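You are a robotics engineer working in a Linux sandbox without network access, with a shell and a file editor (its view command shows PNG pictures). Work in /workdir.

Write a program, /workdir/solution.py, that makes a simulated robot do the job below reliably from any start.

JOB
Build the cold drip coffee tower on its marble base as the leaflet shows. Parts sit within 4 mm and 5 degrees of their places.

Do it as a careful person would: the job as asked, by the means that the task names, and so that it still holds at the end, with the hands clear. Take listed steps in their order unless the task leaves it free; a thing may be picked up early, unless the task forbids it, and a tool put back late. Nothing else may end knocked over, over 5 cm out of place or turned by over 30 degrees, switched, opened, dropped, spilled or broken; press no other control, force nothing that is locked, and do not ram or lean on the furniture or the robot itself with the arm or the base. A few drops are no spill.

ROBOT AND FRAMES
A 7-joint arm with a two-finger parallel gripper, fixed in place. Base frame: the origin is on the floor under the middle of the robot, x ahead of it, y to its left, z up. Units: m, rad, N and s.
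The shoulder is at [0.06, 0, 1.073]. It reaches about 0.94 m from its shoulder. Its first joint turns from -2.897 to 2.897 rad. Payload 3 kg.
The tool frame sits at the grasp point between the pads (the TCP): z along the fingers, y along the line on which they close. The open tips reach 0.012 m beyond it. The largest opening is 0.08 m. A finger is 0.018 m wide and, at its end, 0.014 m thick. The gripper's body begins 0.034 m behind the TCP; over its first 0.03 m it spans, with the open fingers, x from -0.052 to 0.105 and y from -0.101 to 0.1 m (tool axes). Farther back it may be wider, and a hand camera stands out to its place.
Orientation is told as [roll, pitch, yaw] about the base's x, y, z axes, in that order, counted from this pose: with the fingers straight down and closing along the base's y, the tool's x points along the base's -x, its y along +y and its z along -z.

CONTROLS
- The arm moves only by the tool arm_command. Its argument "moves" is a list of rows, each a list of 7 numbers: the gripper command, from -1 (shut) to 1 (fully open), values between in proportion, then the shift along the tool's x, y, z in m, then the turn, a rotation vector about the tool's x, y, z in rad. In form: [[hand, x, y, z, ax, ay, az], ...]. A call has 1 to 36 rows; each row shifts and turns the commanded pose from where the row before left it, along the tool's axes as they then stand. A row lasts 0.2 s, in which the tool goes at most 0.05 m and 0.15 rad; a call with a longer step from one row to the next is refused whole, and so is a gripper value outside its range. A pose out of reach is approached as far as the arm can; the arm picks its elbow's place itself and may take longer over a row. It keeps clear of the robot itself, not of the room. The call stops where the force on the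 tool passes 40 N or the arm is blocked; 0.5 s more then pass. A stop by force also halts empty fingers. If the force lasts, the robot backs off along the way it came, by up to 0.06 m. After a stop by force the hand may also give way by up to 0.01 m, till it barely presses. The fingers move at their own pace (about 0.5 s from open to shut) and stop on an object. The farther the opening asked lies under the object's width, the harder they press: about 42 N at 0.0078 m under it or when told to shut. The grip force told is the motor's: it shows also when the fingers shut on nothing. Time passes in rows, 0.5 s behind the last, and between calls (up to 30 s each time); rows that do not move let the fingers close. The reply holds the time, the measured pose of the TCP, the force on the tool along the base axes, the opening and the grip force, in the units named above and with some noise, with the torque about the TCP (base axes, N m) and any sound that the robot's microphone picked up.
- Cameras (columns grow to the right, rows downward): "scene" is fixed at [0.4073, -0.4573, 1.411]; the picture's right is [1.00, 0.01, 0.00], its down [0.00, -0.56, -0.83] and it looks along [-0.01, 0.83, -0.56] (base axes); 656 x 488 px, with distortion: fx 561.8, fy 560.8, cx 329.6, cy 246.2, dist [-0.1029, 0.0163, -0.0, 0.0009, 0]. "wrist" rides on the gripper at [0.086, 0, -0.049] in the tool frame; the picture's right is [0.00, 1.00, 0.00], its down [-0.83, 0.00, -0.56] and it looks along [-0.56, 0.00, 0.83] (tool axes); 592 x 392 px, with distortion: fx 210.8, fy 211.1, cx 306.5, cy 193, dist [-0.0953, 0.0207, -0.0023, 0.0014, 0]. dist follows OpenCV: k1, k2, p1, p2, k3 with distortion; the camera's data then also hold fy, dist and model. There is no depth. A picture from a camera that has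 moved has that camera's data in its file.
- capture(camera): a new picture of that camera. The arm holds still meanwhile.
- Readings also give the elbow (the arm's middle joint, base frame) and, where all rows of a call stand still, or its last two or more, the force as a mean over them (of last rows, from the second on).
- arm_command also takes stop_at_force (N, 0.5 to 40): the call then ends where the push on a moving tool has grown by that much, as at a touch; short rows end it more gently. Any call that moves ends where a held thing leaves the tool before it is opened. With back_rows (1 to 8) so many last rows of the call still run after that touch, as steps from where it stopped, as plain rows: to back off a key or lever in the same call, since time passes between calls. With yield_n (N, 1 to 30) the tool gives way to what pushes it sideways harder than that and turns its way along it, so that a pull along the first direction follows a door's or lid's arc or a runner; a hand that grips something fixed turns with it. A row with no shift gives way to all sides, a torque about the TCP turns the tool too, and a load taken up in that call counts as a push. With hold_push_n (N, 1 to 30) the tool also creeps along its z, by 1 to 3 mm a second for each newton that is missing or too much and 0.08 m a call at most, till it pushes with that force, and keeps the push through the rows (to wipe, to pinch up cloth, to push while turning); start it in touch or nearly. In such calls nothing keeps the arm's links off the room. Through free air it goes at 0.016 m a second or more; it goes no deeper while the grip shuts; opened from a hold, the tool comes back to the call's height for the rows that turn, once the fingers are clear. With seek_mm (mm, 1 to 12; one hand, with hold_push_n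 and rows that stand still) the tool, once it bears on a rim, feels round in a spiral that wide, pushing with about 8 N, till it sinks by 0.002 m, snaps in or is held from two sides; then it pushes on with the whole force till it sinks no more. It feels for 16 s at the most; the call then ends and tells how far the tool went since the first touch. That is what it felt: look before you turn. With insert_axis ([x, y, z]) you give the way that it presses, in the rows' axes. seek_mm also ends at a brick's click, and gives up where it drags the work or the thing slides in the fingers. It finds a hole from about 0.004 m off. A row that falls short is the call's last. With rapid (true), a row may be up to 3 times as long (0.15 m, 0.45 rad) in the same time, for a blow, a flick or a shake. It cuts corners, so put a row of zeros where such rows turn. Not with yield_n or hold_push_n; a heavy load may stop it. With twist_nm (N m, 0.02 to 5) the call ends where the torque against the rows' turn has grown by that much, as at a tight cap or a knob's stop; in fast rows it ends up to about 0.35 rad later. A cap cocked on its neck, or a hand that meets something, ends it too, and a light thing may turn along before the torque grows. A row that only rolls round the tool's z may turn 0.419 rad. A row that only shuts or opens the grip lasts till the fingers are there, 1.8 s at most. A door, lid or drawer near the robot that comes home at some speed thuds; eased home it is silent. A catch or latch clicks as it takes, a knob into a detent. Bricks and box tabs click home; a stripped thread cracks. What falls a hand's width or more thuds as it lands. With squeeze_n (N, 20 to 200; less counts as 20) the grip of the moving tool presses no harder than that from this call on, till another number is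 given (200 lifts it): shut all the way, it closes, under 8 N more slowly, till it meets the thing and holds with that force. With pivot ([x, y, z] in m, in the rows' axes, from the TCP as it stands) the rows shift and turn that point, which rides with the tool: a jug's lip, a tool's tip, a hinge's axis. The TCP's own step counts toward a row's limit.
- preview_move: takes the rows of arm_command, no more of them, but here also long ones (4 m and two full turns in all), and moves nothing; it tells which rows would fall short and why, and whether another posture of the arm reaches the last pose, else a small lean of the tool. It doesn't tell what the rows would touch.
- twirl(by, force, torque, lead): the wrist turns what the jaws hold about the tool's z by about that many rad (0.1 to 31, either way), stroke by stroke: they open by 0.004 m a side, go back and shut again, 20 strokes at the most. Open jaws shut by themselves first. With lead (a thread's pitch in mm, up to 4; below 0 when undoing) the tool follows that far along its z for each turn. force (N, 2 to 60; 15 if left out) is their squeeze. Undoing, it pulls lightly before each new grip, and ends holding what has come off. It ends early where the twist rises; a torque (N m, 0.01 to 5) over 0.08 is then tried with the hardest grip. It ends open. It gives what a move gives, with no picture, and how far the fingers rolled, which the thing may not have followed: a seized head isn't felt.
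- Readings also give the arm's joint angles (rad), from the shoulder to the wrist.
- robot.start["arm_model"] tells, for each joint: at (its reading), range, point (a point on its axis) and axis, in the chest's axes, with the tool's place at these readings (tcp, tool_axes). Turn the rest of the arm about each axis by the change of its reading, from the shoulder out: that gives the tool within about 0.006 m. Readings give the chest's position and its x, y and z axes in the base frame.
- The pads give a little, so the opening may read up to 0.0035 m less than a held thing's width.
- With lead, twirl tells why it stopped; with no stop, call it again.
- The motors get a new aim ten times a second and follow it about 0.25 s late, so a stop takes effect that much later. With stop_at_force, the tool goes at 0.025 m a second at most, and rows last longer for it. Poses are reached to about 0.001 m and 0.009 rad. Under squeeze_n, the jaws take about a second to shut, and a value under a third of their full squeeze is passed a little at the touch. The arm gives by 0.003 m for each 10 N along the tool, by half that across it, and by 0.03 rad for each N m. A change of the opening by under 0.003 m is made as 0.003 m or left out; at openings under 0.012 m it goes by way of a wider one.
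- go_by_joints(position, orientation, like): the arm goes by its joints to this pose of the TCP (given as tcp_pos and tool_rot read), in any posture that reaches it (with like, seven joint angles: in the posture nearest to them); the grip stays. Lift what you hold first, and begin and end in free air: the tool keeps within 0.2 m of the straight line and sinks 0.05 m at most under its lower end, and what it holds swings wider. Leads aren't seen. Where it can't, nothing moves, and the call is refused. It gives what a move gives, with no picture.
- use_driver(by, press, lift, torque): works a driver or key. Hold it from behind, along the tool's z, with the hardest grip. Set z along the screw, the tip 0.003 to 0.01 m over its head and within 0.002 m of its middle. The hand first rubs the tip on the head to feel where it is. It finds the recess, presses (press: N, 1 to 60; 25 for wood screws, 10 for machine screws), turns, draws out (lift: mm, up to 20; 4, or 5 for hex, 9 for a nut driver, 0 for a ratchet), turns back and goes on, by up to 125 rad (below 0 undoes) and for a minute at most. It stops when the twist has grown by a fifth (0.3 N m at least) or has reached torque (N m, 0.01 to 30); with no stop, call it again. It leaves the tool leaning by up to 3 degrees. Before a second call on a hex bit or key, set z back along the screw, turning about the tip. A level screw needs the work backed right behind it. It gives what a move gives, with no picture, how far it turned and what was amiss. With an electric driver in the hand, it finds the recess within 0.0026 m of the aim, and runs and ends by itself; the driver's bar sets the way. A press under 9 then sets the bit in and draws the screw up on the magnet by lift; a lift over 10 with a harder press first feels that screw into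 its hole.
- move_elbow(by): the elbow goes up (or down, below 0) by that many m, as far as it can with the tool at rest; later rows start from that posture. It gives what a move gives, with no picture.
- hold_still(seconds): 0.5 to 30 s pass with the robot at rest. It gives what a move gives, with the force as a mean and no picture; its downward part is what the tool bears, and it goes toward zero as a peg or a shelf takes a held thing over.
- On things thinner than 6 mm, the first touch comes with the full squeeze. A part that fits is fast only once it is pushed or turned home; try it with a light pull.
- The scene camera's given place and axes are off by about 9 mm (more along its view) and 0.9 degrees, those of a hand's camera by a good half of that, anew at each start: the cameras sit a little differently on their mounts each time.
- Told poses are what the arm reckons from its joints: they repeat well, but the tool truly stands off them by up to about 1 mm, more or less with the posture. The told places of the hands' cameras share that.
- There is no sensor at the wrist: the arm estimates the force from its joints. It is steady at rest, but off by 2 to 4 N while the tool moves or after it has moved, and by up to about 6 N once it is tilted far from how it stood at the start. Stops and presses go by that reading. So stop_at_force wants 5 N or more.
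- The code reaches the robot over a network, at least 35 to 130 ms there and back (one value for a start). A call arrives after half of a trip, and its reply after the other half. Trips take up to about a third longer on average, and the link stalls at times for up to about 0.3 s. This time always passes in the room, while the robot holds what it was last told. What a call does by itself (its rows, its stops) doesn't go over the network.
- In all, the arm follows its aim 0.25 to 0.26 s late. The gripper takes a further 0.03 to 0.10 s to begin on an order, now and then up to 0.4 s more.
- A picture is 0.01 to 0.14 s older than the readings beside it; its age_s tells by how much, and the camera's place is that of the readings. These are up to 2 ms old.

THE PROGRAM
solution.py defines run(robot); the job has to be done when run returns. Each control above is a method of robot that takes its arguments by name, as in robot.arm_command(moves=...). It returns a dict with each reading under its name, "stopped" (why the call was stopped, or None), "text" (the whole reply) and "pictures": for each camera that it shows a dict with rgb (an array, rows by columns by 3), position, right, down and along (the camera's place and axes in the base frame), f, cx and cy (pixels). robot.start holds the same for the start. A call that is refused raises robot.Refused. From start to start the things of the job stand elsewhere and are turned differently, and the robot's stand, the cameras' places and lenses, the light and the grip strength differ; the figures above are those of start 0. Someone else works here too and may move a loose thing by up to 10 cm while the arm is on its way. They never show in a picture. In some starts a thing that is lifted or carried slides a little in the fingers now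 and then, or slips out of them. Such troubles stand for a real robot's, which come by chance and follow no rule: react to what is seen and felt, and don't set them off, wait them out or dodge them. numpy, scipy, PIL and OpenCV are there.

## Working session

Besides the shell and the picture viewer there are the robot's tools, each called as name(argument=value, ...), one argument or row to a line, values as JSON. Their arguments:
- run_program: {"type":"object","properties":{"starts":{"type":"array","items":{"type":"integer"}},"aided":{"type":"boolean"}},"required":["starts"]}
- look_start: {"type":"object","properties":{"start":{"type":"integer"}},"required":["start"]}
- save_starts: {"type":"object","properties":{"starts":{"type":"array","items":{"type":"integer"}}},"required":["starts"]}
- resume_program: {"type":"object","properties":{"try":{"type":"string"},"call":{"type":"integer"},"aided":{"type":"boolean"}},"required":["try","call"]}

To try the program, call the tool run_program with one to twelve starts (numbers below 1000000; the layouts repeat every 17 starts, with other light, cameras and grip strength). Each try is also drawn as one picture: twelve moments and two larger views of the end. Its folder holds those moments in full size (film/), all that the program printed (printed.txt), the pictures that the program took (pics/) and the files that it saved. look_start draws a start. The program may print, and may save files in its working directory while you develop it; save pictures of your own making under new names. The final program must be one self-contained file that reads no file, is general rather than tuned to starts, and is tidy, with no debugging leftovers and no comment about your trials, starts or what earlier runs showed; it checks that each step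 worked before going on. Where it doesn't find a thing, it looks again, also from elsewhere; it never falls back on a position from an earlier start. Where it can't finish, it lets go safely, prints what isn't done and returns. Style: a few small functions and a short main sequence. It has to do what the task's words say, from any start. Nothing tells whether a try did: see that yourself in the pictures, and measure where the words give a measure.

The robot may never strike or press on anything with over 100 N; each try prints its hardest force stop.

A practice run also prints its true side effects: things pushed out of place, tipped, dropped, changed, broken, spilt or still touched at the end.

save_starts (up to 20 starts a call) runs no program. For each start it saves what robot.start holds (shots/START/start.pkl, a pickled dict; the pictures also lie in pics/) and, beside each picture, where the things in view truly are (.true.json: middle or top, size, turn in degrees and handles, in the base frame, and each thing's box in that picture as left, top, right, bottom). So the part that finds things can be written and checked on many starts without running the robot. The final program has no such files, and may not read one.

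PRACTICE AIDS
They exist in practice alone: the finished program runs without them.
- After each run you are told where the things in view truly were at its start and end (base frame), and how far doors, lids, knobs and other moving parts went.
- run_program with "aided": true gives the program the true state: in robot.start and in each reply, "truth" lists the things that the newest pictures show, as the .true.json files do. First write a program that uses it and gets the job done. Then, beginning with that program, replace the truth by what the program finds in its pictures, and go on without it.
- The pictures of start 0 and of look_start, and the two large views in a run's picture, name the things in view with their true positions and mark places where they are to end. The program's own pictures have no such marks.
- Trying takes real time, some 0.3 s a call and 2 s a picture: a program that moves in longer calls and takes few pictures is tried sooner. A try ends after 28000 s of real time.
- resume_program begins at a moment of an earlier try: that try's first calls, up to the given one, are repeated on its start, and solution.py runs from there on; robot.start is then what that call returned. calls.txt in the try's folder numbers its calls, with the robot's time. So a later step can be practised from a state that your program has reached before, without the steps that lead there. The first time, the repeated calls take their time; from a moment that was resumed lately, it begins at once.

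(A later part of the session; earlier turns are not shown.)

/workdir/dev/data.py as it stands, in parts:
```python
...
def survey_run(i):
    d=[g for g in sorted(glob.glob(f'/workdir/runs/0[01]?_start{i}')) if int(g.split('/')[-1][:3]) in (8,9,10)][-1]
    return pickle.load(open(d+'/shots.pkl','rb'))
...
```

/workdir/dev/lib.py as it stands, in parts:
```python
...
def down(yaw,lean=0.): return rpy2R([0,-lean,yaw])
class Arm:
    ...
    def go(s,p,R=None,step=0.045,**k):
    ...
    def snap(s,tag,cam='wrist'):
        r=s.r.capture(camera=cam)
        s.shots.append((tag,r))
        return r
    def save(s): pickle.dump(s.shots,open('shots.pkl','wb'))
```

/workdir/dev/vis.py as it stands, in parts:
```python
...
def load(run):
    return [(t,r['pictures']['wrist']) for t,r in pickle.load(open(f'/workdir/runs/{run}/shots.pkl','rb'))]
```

View /workdir/tmp/a.png

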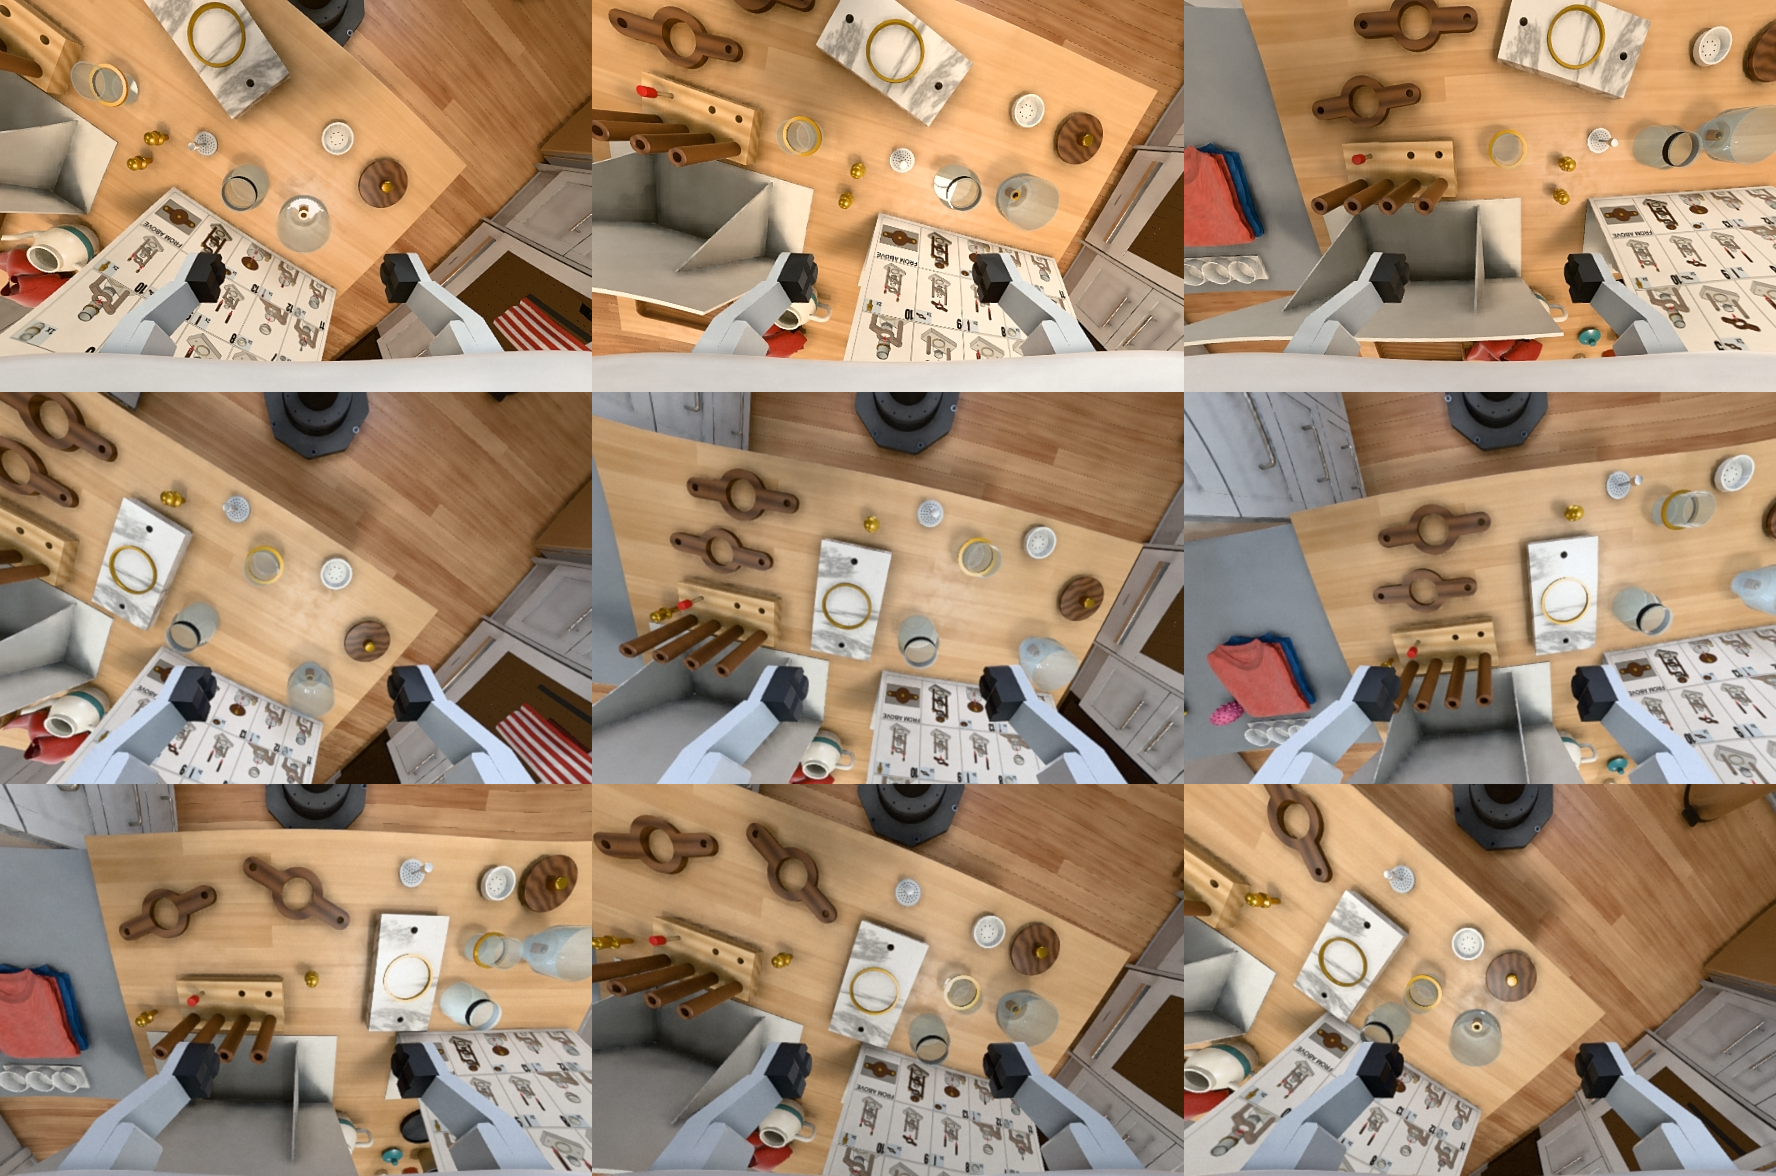

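```bash
cd /workdir && ls -la . dev runs && cat dev/lib.py dev/vis.py dev/data.py
```

```text
.:
total 36
drwxr-xr-x  8 agent agent 4096 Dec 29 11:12 .
drwxr-xr-x 22 root  root  4096 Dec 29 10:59 ..
drwxr-xr-x  3 agent agent 4096 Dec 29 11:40 dev
drwxr-xr-x  2 agent agent 4096 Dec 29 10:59 pics
drwxr-xr-x 25 agent agent 4096 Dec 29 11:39 runs
drwxr-xr-x 19 agent agent 4096 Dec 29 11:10 shots
-rw-r--r--  1 agent agent 1146 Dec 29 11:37 solution.py
drwxr-xr-x  3 agent agent 4096 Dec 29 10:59 start0
drwxr-xr-x  2 agent agent 4096 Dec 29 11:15 tmp

dev:
total 48
drwxr-xr-x 3 agent agent 4096 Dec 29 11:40 .
drwxr-xr-x 8 agent agent 4096 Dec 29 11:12 ..
drwxr-xr-x 2 agent agent 4096 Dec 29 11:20 __pycache__
-rw-r--r-- 1 agent agent 1454 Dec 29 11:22 ba.py
-rw-r--r-- 1 agent agent  176 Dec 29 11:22 cal2.npy
-rw-r--r-- 1 agent agent 1146 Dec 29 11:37 collect.py
-rw-r--r-- 1 agent agent 1204 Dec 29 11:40 data.py
-rw-r--r-- 1 agent agent 1811 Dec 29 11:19 lib.py
-rw-r--r-- 1 agent agent 1203 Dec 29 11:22 mer.py
-rw-r--r-- 1 agent agent  597 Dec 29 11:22 o1.py
-rw-r--r-- 1 agent agent  685 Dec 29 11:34 o2.py
-rw-r--r-- 1 agent agent 1664 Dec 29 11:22 vis.py

runs:
total 100
drwxr-xr-x 25 agent agent 4096 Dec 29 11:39 .
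drwxr-xr-x  8 agent agent 4096 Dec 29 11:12 ..
drwxr-xr-x  3 agent agent 4096 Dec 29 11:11 002_start7
drwxr-xr-x  4 agent agent 4096 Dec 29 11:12 003_start2
drwxr-xr-x  4 agent agent 4096 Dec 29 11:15 004_start2
drwxr-xr-x  4 agent agent 4096 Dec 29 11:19 005_start2
drwxr-xr-x  4 agent agent 4096 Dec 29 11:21 006_start2
drwxr-xr-x  4 agent agent 4096 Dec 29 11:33 007_start2
drwxr-xr-x  4 agent agent 4096 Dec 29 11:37 008_start0
drwxr-xr-x  4 agent agent 4096 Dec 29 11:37 008_start1
drwxr-xr-x  4 agent agent 4096 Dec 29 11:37 008_start2
drwxr-xr-x  4 agent agent 4096 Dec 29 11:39 009_start10
drwxr-xr-x  4 agent agent 4096 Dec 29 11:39 009_start11
drwxr-xr-x  4 agent agent 4096 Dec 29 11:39 009_start12
drwxr-xr-x  4 agent agent 4096 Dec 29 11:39 009_start13
drwxr-xr-x  4 agent agent 4096 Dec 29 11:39 009_start14
drwxr-xr-x  4 agent agent 4096 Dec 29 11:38 009_start3
drwxr-xr-x  4 agent agent 4096 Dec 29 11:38 009_start4
drwxr-xr-x  4 agent agent 4096 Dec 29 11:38 009_start5
drwxr-xr-x  4 agent agent 4096 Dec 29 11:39 009_start6
drwxr-xr-x  4 agent agent 4096 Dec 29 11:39 009_start7
drwxr-xr-x  4 agent agent 4096 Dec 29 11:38 009_start8
drwxr-xr-x  4 agent agent 4096 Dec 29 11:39 009_start9
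drwxr-xr-x  4 agent agent 4096 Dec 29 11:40 010_start15
drwxr-xr-x  4 agent agent 4096 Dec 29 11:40 010_start16
import numpy as np, pickle, time
from scipy.spatial.transform import Rotation as Rot
np.set_printoptions(precision=4,suppress=True,linewidth=200)
R0=np.diag([-1.,1,-1])
def rpy2R(r): return Rot.from_euler('xyz',r).as_matrix()@R0
def R2rpy(R): return Rot.from_matrix(R@R0).as_euler('xyz')
def down(yaw,lean=0.): return rpy2R([0,-lean,yaw])
class Arm:
    def __init__(s,robot):
        s.r=robot; s.last=robot.start; s.g=1.0; s.shots=[]; s.cp,s.cR=s.p,s.R
    @property
    def p(s): return np.array(s.last['tcp_pos'])
    @property
    def R(s): return rpy2R(s.last['tool_rot'])
    def rows(s,p,R,step=0.045,turn=0.14):
        p0,Ra=s.cp,s.cR
        rv=Rot.from_matrix(Ra.T@R).as_rotvec()
        n=int(max(np.linalg.norm(p-p0)/step,np.linalg.norm(rv)/turn))+1
        out=[]
        for i in range(n):
            Ri=Ra@Rot.from_rotvec(rv*i/n).as_matrix()
            out.append([s.g,*(Ri.T@(p-p0)/n),*(rv/n)])
        return [[float(x) for x in r] for r in out]
    def go(s,p,R=None,step=0.045,**k):
        R=s.cR if R is None else R
        rows=s.rows(np.array(p,float),R,step)
        while rows:
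            s.last=s.r.arm_command(moves=rows[:36],**k); rows=rows[36:]
            if s.last['stopped']: print('STOP',s.last['stopped']); break
        s.cp,s.cR=(s.p,s.R) if s.last['stopped'] or np.linalg.norm(s.p-p)>0.003 or Rot.from_matrix(R.T@s.R).magnitude()>0.02 else (np.array(p,float),R)
        if np.linalg.norm(s.p-p)>0.003: print(s.last['text'],'go',np.array(p),'err',(s.p-p)*1000,Rot.from_matrix(R.T@s.R).as_rotvec(),'t',s.last['clock'],'F',s.last['contact_force'],list(s.last['pictures']))
        return s.last
    def snap(s,tag,cam='wrist'):
        r=s.r.capture(camera=cam)
        s.shots.append((tag,r))
        return r
    def save(s): pickle.dump(s.shots,open('shots.pkl','wb'))
import numpy as np, cv2, pickle
from scipy.spatial.transform import Rotation as Rot
from scipy.optimize import least_squares
np.set_printoptions(precision=4,suppress=True,linewidth=200)
class V:
    def __init__(s,pic,cal=np.zeros(6)):
        s.pic=pic; s.rgb=pic['rgb']
        R=np.array([pic['right'],pic['down'],pic['along']]).T
        s.R0=Rot.from_matrix(R).as_matrix(); s.c0=np.array(pic['position'],float)
        s.K=np.array([[pic['f'],0,pic['cx']],[0,pic['fy'],pic['cy']],[0,0,1.]]); s.d=np.array(pic['dist'],float)
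        s.set(cal)
    def set(s,cal):
        s.R=s.R0@Rot.from_rotvec(cal[3:6]).as_matrix(); s.c=s.c0+s.R0@cal[:3]
    def proj(s,P):
        q=(np.asarray(P)-s.c)@s.R; z=np.maximum(q[...,2],1e-3); x=q[...,0]/z;y=q[...,1]/z
        r=x*x+y*y;k1,k2,p1,p2,k3=s.d;g=1+k1*r+k2*r*r
        return np.stack([s.K[0,0]*(x*g+2*p1*x*y+p2*(r+2*x*x))+s.K[0,2],s.K[1,1]*(y*g+p1*(r+2*y*y)+2*p2*x*y)+s.K[1,2]],-1)
    def norm(s,uv):
        return cv2.undistortPointsIter(np.asarray(uv,float).reshape(-1,1,2),s.K,s.d,None,None,(3,50,1e-9)).reshape(-1,2)
    def ray(s,uv):
        n=s.norm(uv); d=np.c_[n,np.ones(len(n))]@s.R.T; return d/np.linalg.norm(d,axis=1)[:,None]
    def hit(s,uv,z):
        d=s.ray(uv); return s.c+d*((z-s.c[2])/d[:,2])[:,None]
    def warp(s,P):
        m=s.proj(P).astype(np.float32); return cv2.remap(s.rgb,m[...,0],m[...,1],cv2.INTER_CUBIC)
    def ortho(s,c,z,half,res):
        g=np.arange(-half,half+res/2,res); X,Y=np.meshgrid(c[0]+g,c[1]-g)
        return s.warp(np.stack([X,Y,X*0+z],-1))
def load(run):
    return [(t,r['pictures']['wrist']) for t,r in pickle.load(open(f'/workdir/runs/{run}/shots.pkl','rb'))]
from vis import *
import glob,json
def survey_run(i):
    d=[g for g in sorted(glob.glob(f'/workdir/runs/0[01]?_start{i}')) if int(g.split('/')[-1][:3]) in (8,9,10)][-1]
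    return pickle.load(open(d+'/shots.pkl','rb'))
def truth(i):
    T={}
    for c in ('scene','wrist'):
        for t in json.load(open(f'/workdir/shots/{i}/pics/000_{c}.true.json'))['things']: T[(t['name'],tuple(t['centre']))]=t
    out={}
    for t in T.values(): out.setdefault(t['name'].split()[-1],[]).append(t)
    return out
if __name__=='__main__':
    for i in range(17):
        S=survey_run(i); o={}
        for tag,r in S:
            for t in r['truth']:
                if 'leaflet' in t['name'] or 'block' in t['name']: o[t['name']]=t
        p=truth(i)['post']; c=np.mean([x['centre'] for x in p],0); y=np.radians(p[0]['yaw'])+np.pi/2
        M=np.array([[np.cos(y),np.sin(y),0],[-np.sin(y),np.cos(y),0],[0,0,1]])
        print(i,[(n,M@(np.array(t['centre'])-c),t['size'],t['yaw']-p[0]['yaw'],t['foot_top_z']) for n,t in o.items()])
    ims=[r['pictures']['wrist']['rgb'][...,::-1] for i in (4,13,8) for tag,r in survey_run(i)[1:4]]
    cv2.imwrite('../tmp/a.png',np.vstack([np.hstack(ims[i:i+3]) for i in (0,3,6)]))
```

```bash
cd /workdir && cat dev/collect.py && cat shots/0/pics/*scene.true.json | head -80; ls runs/007_start2; ls dev/*.py
```

```text
import sys,os
sys.path.insert(0,'/workdir/dev')
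from lib import *
def run(robot):
    a=Arm(robot)
    s=robot.start['pictures']['scene']
    aim=s['position']+s['along']*(0.76-s['position'][2])/s['along'][2]
    az0=np.arctan2(aim[1],aim[0]-0.06)
    a.go([*a.p[:2],1.1])
    az=np.arctan2(a.p[1],a.p[0]-0.06)
    def pol(r,az,z): return np.array([0.06+r*np.cos(az),r*np.sin(az),z])
    offs=np.array([-0.7,-0.35,0,0.35,0.7])*(1 if az<az0 else -1)
    for t in np.linspace(az,az0+offs[0],4)[1:-1]: a.go(pol(0.52,t,1.1),down(t,-0.2))
    for o in offs:
        a.go(pol(0.58,az0+o,1.06),down(az0+o,-0.3)); a.snap('survey')
    b=[t for tag,r in a.shots for t in r['truth'] if 'base' in t['name']][-1]
    B=np.array(b['centre']); az=np.arctan2(B[1],B[0]-0.06)
    a.go([*B[:2],1.06],down(az))
    for k,(dy,lean,ahead,side,g) in enumerate(((0,0,0,0,1),(1.1,0,0,0,-1),(0,-0.4,0.06,0,0),(-1.1,0,0,0,-1),(0,0.15,-0.07,0,1))):
        a.g=g; y=az+dy
        a.go([B[0]+ahead*np.cos(y),B[1]+ahead*np.sin(y),0.92],down(y,lean)); r=a.snap('cal'); r['width']=a.last['gripper_width']; r['state']={k:v for k,v in a.last.items() if k!='truth'}
    a.save()
{"time_s": 0.0, "things": [{"name": "marble tower base", "centre": [0.429, 0.436, 0.758], "size": [0.22, 0.12, 0.036], "yaw": 84.0, "tilt": 0, "foot_top_z": [0.74, 0.776], "box": [306, 220, 380, 302]}, {"name": "walnut post", "centre": [0.692, 0.449, 0.81], "size": [0.026, 0.026, 0.136], "yaw": -44.0, "tilt": 0, "foot_top_z": [0.742, 0.878], "box": [472, 198, 495, 253]}, {"name": "walnut post", "centre": [0.728, 0.414, 0.81], "size": [0.026, 0.026, 0.136], "yaw": -44.0, "tilt": 0, "foot_top_z": [0.742, 0.878], "box": [494, 208, 518, 264]}, {"name": "walnut post", "centre": [0.764, 0.38, 0.81], "size": [0.026, 0.026, 0.136], "yaw": -44.0, "tilt": 0, "foot_top_z": [0.742, 0.878], "box": [517, 218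, 544, 274]}, {"name": "walnut post", "centre": [0.8, 0.345, 0.81], "size": [0.026, 0.026, 0.136], "yaw": -44.0, "tilt": 0, "foot_top_z": [0.742, 0.878], "box": [541, 229, 570, 287]}, {"name": "walnut ring shelf", "centre": [0.711, 0.231, 0.746], "size": [0.204, 0.086, 0.012], "yaw": -44.0, "tilt": 0, "foot_top_z": [0.74, 0.752], "box": [461, 302, 573, 372]}, {"name": "brass finial", "centre": [0.497, 0.609, 0.766], "size": [0.026, 0.026, 0.052], "yaw": -16.0, "tilt": 0, "foot_top_z": [0.74, 0.792], "box": [369, 196, 381, 220]}, {"name": "walnut ring shelf", "centre": [0.583, 0.196, 0.746], "size": [0.204, 0.086, 0.012], "yaw": -44.0, "tilt": 0, "foot_top_z": [0.74, 0.752], "box": [390, 315, 500, 389]}, {"name": "brass finial", "centre": [0.583, 0.343, 0.766], "size": [0.026, 0.026, 0.052], "yaw": 32.0, "tilt": 0, "foot_top_z": [0.74, 0.792], "box": [424, 270, 439, 297]}, {"name": "small glass carafe", "centre": [0.329, 0.614, 0.781], "size": [0.078, 0.078, 0.082], "yaw": 41.0, "tilt": 0, "foot_top_z": [0.74, 0.822], "box": [280, 177, 317, 225]}, {"name": "glass grounds cup", "centre": [0.582, 0.562, 0.776], "size": [0.065, 0.065, 0.072], "yaw": -130.0, "tilt": 0, "foot_top_z": [0.74, 0.812], "box": [401, 195, 433, 236]}, {"name": "steel filter disc", "centre": [0.127, 0.609, 0.768], "size": [0.045, 0.045, 0.057], "yaw": 70.0, "tilt": 0, "foot_top_z": [0.74, 0.797], "box": [198, 193, 219, 222]}, {"name": "white drip dish", "centre": [0.22, 0.523, 0.749], "size": [0.056, 0.056, 0.018], "yaw": 168.0, "tilt": 0, "foot_top_z": [0.74, 0.758], "box": [231, 225, 258, 244]}, {"name": "glass water bowl", "centre": [0.424, 0.693, 0.782], "size": [0.092, 0.092, 0.085], "yaw": -37.0, "tilt": 0, "foot_top_z": [0.74, 0.825], "box": [321, 158, 362, 204]}, {"name": "red valve needle", "centre":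 [0.745, 0.323, 0.775], "size": [0.016, 0.016, 0.071], "yaw": -44.0, "tilt": 0, "foot_top_z": [0.74, 0.811], "box": [520, 268, 532, 292]}, {"name": "walnut tower lid", "centre": [0.224, 0.674, 0.756], "size": [0.096, 0.096, 0.032], "yaw": -40.0, "tilt": 0, "foot_top_z": [0.74, 0.772], "box": [234, 188, 276, 212]}]}calls.txt
film
film.png
pics
printed.txt
shots.pkl
solution.py
dev/ba.py
dev/collect.py
dev/data.py
dev/lib.py
dev/mer.py
dev/o1.py
dev/o2.py
dev/vis.py
```

View /workdir/start0/pics/000_scene.png

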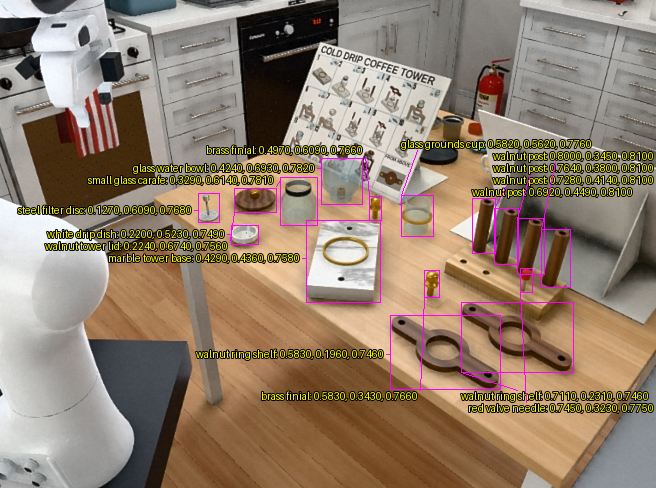

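```bash
cd /workdir/dev && python -c "
from data import *
S=survey_run(0)
ims=[r['pictures']['wrist']['rgb'][...,::-1] for tag,r in S]
cv2.imwrite('../tmp/a.png',np.vstack([np.hstack(ims[i:i+3]) for i in (0,3,6)]))
S=pickle.load(open('../runs/007_start2/shots.pkl','rb'))
print([t for t,r in S])
print(S[0][1]['pictures']['wrist'].keys())
"; cat ../runs/007_start2/solution.py
```

```text
['pre', 'carafe above', 'carafe at', 'carafe gripped', 'carafe held', 'carafe over', 'carafe near', 'carafe down', 'carafe truth', 'pre', 'post above', 'post at', 'post gripped', 'post held', 'post over', 'post near', 'post down', 'post truth', 'pre', 'post above', 'post at', 'post gripped', 'post held', 'post over', 'post near', 'post down', 'post truth', 'pre', 'shelf above', 'shelf at', 'shelf gripped', 'shelf held', 'shelf over', 'shelf near', 'shelf down', 'shelf truth', 'pre', 'cup above', 'cup at', 'cup gripped', 'cup held', 'cup over', 'cup near', 'cup down', 'cup truth', 'pre', 'disc above', 'disc at', 'disc gripped', 'disc held', 'disc over', 'disc near', 'disc down', 'disc truth', 'pre', 'dish above', 'dish at', 'dish gripped', 'dish held', 'dish over', 'dish near', 'dish down', 'dish truth', 'pre', 'post above', 'post at', 'post gripped', 'post held', 'post over', 'post near', 'post down', 'post truth', 'pre', 'post above', 'post at', 'post gripped', 'post held', 'post over', 'post near', 'post down', 'post truth', 'pre', 'shelf above', 'shelf at', 'shelf gripped', 'shelf held', 'shelf over', 'shelf near', 'shelf down', 'shelf truth', 'pre', 'finial above', 'finial at', 'finial gripped', 'finial held', 'finial over', 'finial near', 'finial down', 'finial truth', 'pre', 'finial above', 'finial at', 'finial gripped', 'finial held', 'finial over', 'finial near', 'finial down', 'finial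 truth', 'pre', 'bowl above', 'bowl at', 'bowl gripped', 'bowl held', 'bowl over', 'bowl near', 'bowl down', 'bowl truth', 'pre', 'needle above', 'needle at', 'needle gripped', 'needle held', 'needle over', 'needle near', 'needle down', 'needle truth', 'pre', 'lid above', 'lid at', 'lid gripped', 'lid held', 'lid over', 'lid near', 'lid down', 'lid truth', 'end truth']
dict_keys(['position', 'right', 'down', 'along', 'f', 'cx', 'cy', 'fy', 'dist', 'model', 'age_s', 'rgb'])
import sys,os
sys.path.insert(0,'/workdir/dev')
from lib import *
def run(robot):
    a=Arm(robot)
    T={}
    for t in robot.start['truth']: T.setdefault(t['name'].split()[-1],[]).append(t)
    def rep(tag): print(tag,a.p,a.last['contact_force'],a.last['ft_torque'],a.last['gripper_width'],a.last['grip_force'],a.last['stopped'],[k for k in a.last if 'sound' in k or 'hear' in k])
    def grip(w,**k):
        a.g=w/0.04-1; a.last=robot.arm_command(moves=[[a.g,0,0,0,0,0,0]],**k)
    def truth(n):
        r=a.snap(n+' truth')
        print('   ',[(t['name'].split()[-1],t['centre'],t['foot_top_z'],t['tilt']) for t in r['truth'] if np.linalg.norm(np.array(t['centre'][:2])-B[:2])<0.1])
    b=T['base'][0]; B=np.array(b['centre']); by=np.radians(b['yaw']); u=np.array([np.cos(by),np.sin(by),0])
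    top=[0.95]
    def job(n,i,gz,yaw,opening,target,foot,pyaw,off=0,rel=None):
        t=T[n][i]; c=np.array(t['centre'])
        r=a.snap('pre')
        for q in r['truth']:
            if q['name']==t['name'] and np.linalg.norm(np.array(q['centre'])-c)<0.01: c=np.array(q['centre'])
        R=down(yaw); p=np.array([c[0],c[1],t['foot_top_z'][0]+gz])+R[:,1]*off
        a.go([*a.cp[:2],top[0]]); a.g=opening/0.04-1; a.go([*p[:2],top[0]],R); a.go([*p[:2],t['foot_top_z'][1]+0.03]); a.snap(n+' above')
        a.go(p,stop_at_force=8); a.snap(n+' at'); grip(0,squeeze_n=30); rep(n+' grip'); a.snap(n+' gripped')
        a.go(p+[0,0,0.04],step=0.01); rep(n+' lifted'); a.snap(n+' held')
        h=max(top[0]+gz,foot+gz+0.05)
        a.go([*p[:2],h]); R=down(pyaw); q=np.array([*target[:2],foot+gz])+R[:,1]*off
        a.go([*q[:2],h],R,step=0.03); a.snap(n+' over'); a.go(q+[0,0,0.035]); a.snap(n+' near')
        a.go(q-[0,0,0.004],stop_at_force=7); rep(n+' down'); print('   short',(a.p[2]-q[2])*1000)
        if a.p[2]-q[2]>0.006:
            a.last=robot.arm_command(moves=[[a.g,0,0,0,0,0,0]]*5,hold_push_n=10,seek_mm=4); print(a.last['text']); a.cp,a.cR=a.p,a.R; print('   short',(a.p[2]-q[2])*1000)
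        a.snap(n+' down')
        grip(rel or opening); rep(n+' rel'); a.go(a.cp+[0,0,0.05],step=0.01); a.g=1; a.go(a.cp+[0,0,0.01]); truth(n)
    Y=by+np.pi/2
    job('carafe',0,0.068,0,0.08,B,0.77,Y)
    job('post',0,0.122,0.6,0.042,B+u*0.085,0.746,Y)
    job('post',1,0.122,0.6,0.042,B-u*0.085,0.746,Y)
    job('shelf',0,0.0135,np.radians(T['shelf'][0]['yaw']),0.04,B,0.882,by,off=0.035)
    top[0]=1.0
    job('cup',0,0.06,0,0.08,B,0.862,Y)
    job('disc',0,0.059,0,0.04,B,0.866,Y,rel=0.018)
    job('dish',0,0.016,0,0.08,B,0.93,Y)
    a.save()
    job('post',2,0.122,0.6,0.042,B+u*0.085,0.87,Y)
    top[0]=1.06
    job('post',3,0.122,0.6,0.042,B-u*0.085,0.87,Y)
    job('shelf',1,0.0135,np.radians(T['shelf'][1]['yaw']),0.04,B,1.006,by,off=0.035)
    top[0]=1.08
    job('finial',1,0.042,0,0.045,B+u*0.085,0.994,Y)
    job('finial',0,0.042,0,0.045,B-u*0.085,0.994,Y)
    a.save()
    job('bowl',0,0.072,0.6,0.03,B,1.0,-np.pi/2+Y,off=0.045)
    top[0]=1.12
    job('needle',0,0.064,0,0.04,B,1.004,Y,rel=0.028)
    job('lid',0,0.027,0.5,0.05,B,1.08,Y)
    a.go([0.4,0.1,1.17]);truth('end')
    a.save()
```

View /workdir/tmp/a.png

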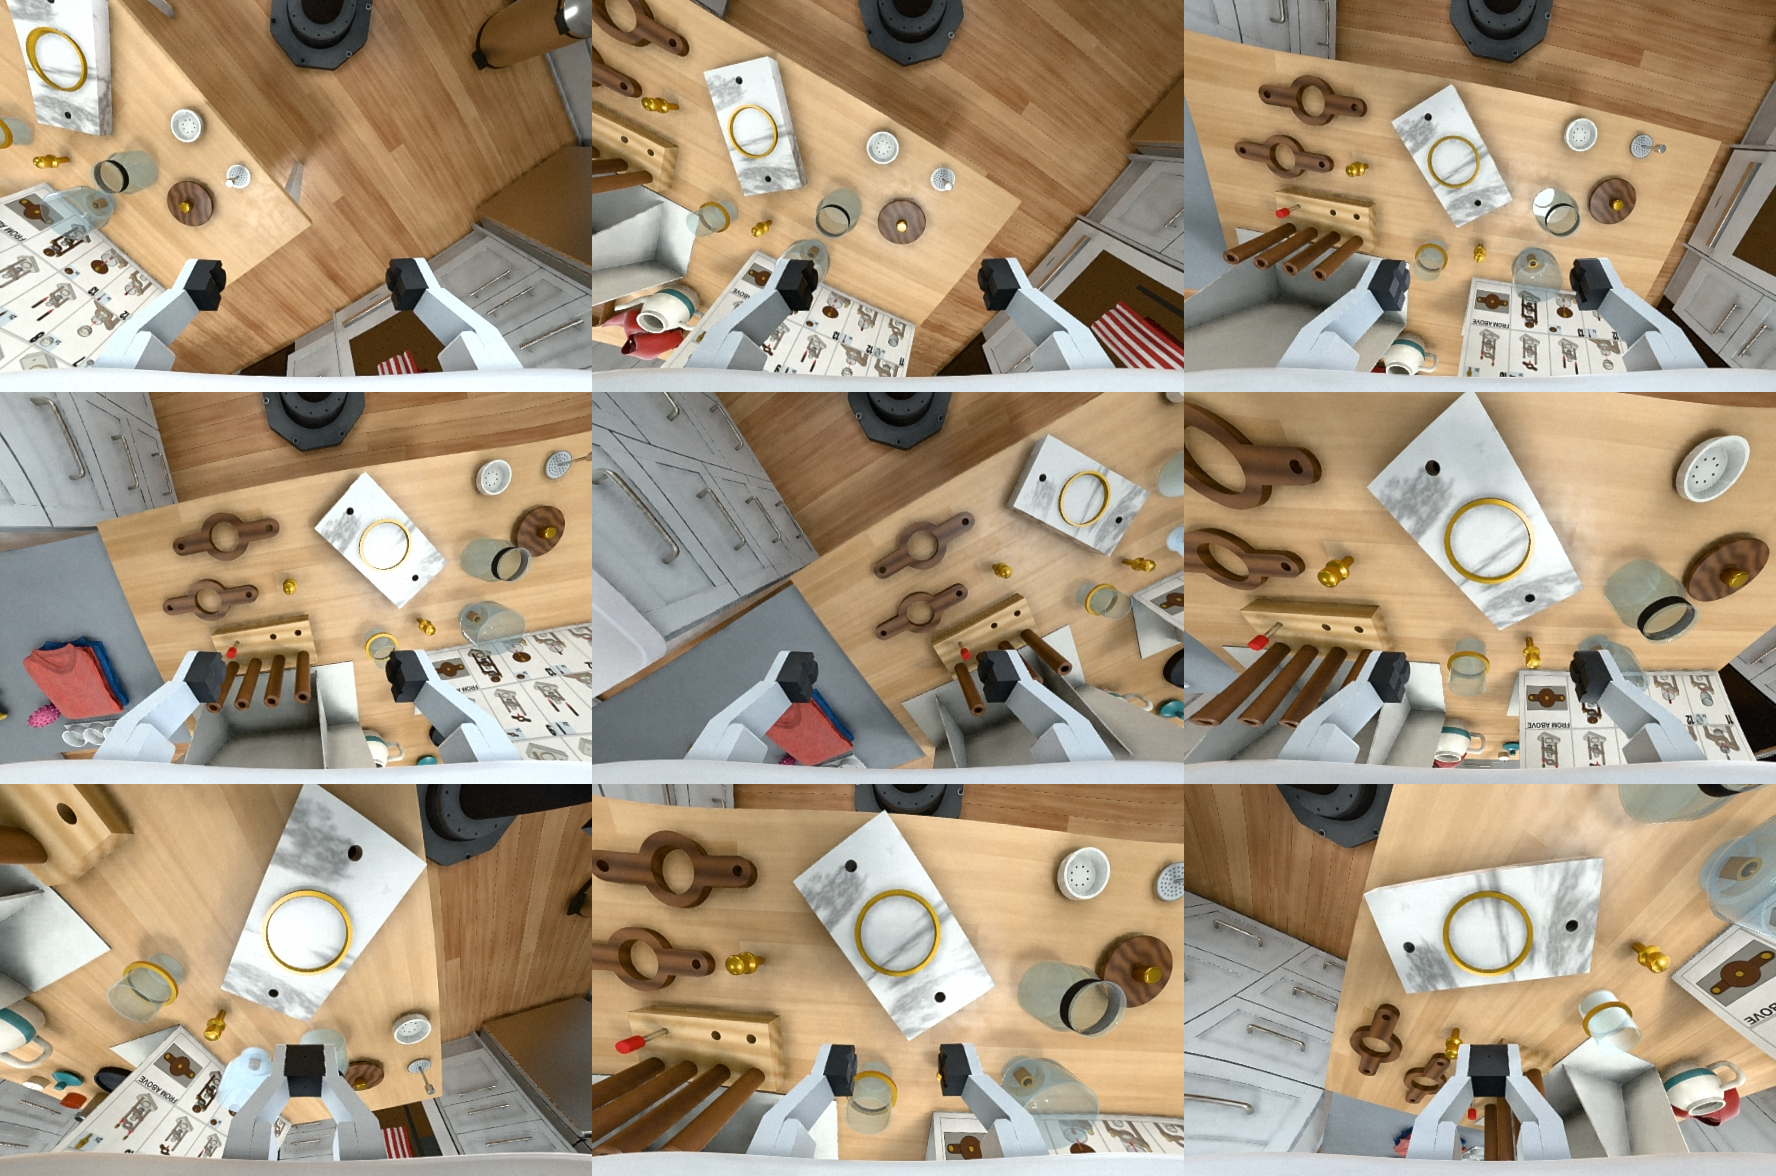

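```bash
cd /workdir/dev && python -c "
from data import *
S=pickle.load(open('../runs/007_start2/shots.pkl','rb'))
def pick(tags):
    out=[]
    for g in tags:
        out.append([r for t,r in S if t==g][0]['pictures']['wrist']['rgb'][...,::-1])
    return out
ims=pick(['carafe over','post above','post over','post near','shelf gripped','shelf near','cup near','disc near','finial near'])
cv2.imwrite('../tmp/a.png',np.vstack([np.hstack(ims[i:i+3]) for i in (0,3,6)]))
"
```

```text
(no output)
```

View /workdir/tmp/a.png

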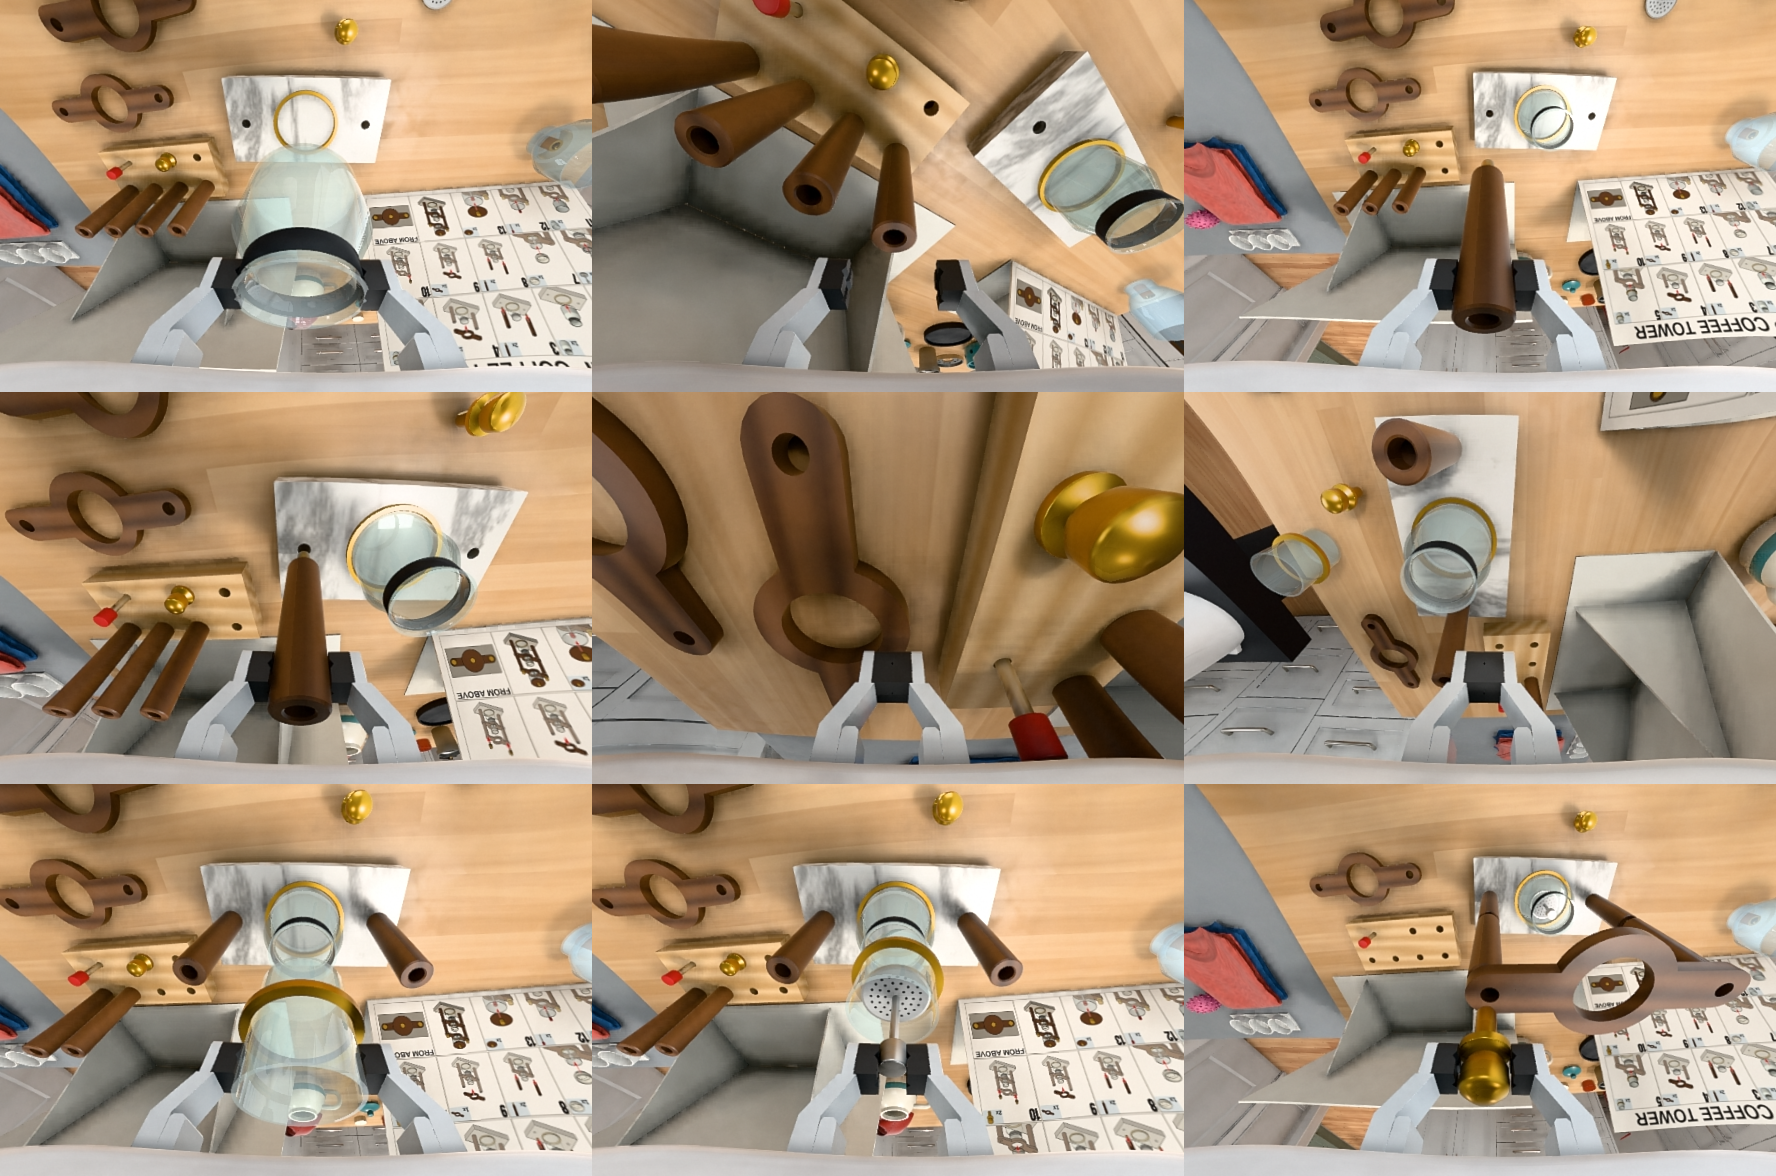

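```bash
cd /workdir && cat > solution.py <<'EOF'
import sys,os
sys.path.insert(0,'/workdir/dev')
from lib import *
def run(robot):
    a=Arm(robot)
    s=robot.start['pictures']['scene']
    P=s['position']+s['along']*0.55
    P[2]=0.98
    az=np.arctan2(P[1],P[0]-0.06)
    print(P,az)
    a.go([0.4,0.3,1.1]); 
    for dy in (-1.57,-0.78,0,0.78,1.57,2.35,3.14):
        a.go([0.5,0.05,0.99],down(dy)); r=a.snap('hand','scene'); r['state']={k:v for k,v in a.last.items() if k!='truth'}
    a.go([0.5,0.05,0.99],down(1.57))
    for g in (1,-0.2,-1):
        a.g=g
        a.go([0.5,-0.05,1.1],down(0)); r=a.snap('hand','scene'); r['state']={k:v for k,v in a.last.items() if k!='truth'}
    a.save()
EOF
python -c "
import pickle
s=pickle.load(open('shots/0/start.pkl','rb'))
import pprint; pprint.pprint(s['arm_model'],width=200)"
```

```text
{'at': [1.1322, -0.59463, 0.4688, 2.5405, 0.27978, 1.16064, 1.41651],
 'axis': [[0.0, 0.0, 1.0], [-0.9054, 0.4246, 0.0], [-0.2379, -0.5071, 0.8284], [-0.9666, 0.04, -0.2531], [0.1423, 0.9052, -0.4006], [-0.9879, 0.1553, 0.0], [-0.0003, -0.0019, -1.0]],
 'point': [[0.06, 0.0, 0.0], [0.06, 0.0, 0.0], [-0.0152, -0.1603, 0.2618], [-0.023, -0.0892, 0.303], [0.0141, 0.2933, 0.2218], [0.0141, 0.2933, 0.2218], [0.0277, 0.38, 0.1147]],
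 'range': [[-2.86234, 2.86234], [-1.72788, 1.72788], [-2.86234, 2.86234], [0.10472, 3.03687], [-2.86234, 2.86234], [-0.57596, 3.12414], [-3.64774, 2.07694]],
 'slides': [False, False, False, False, False, False, False],
 'tcp': [0.0277, 0.3798, 0.0147],
 'tool_axes': [[-1.0, 0.0017, 0.0003], [0.0017, 1.0, -0.0019], [-0.0003, -0.0019, -1.0]]}
```

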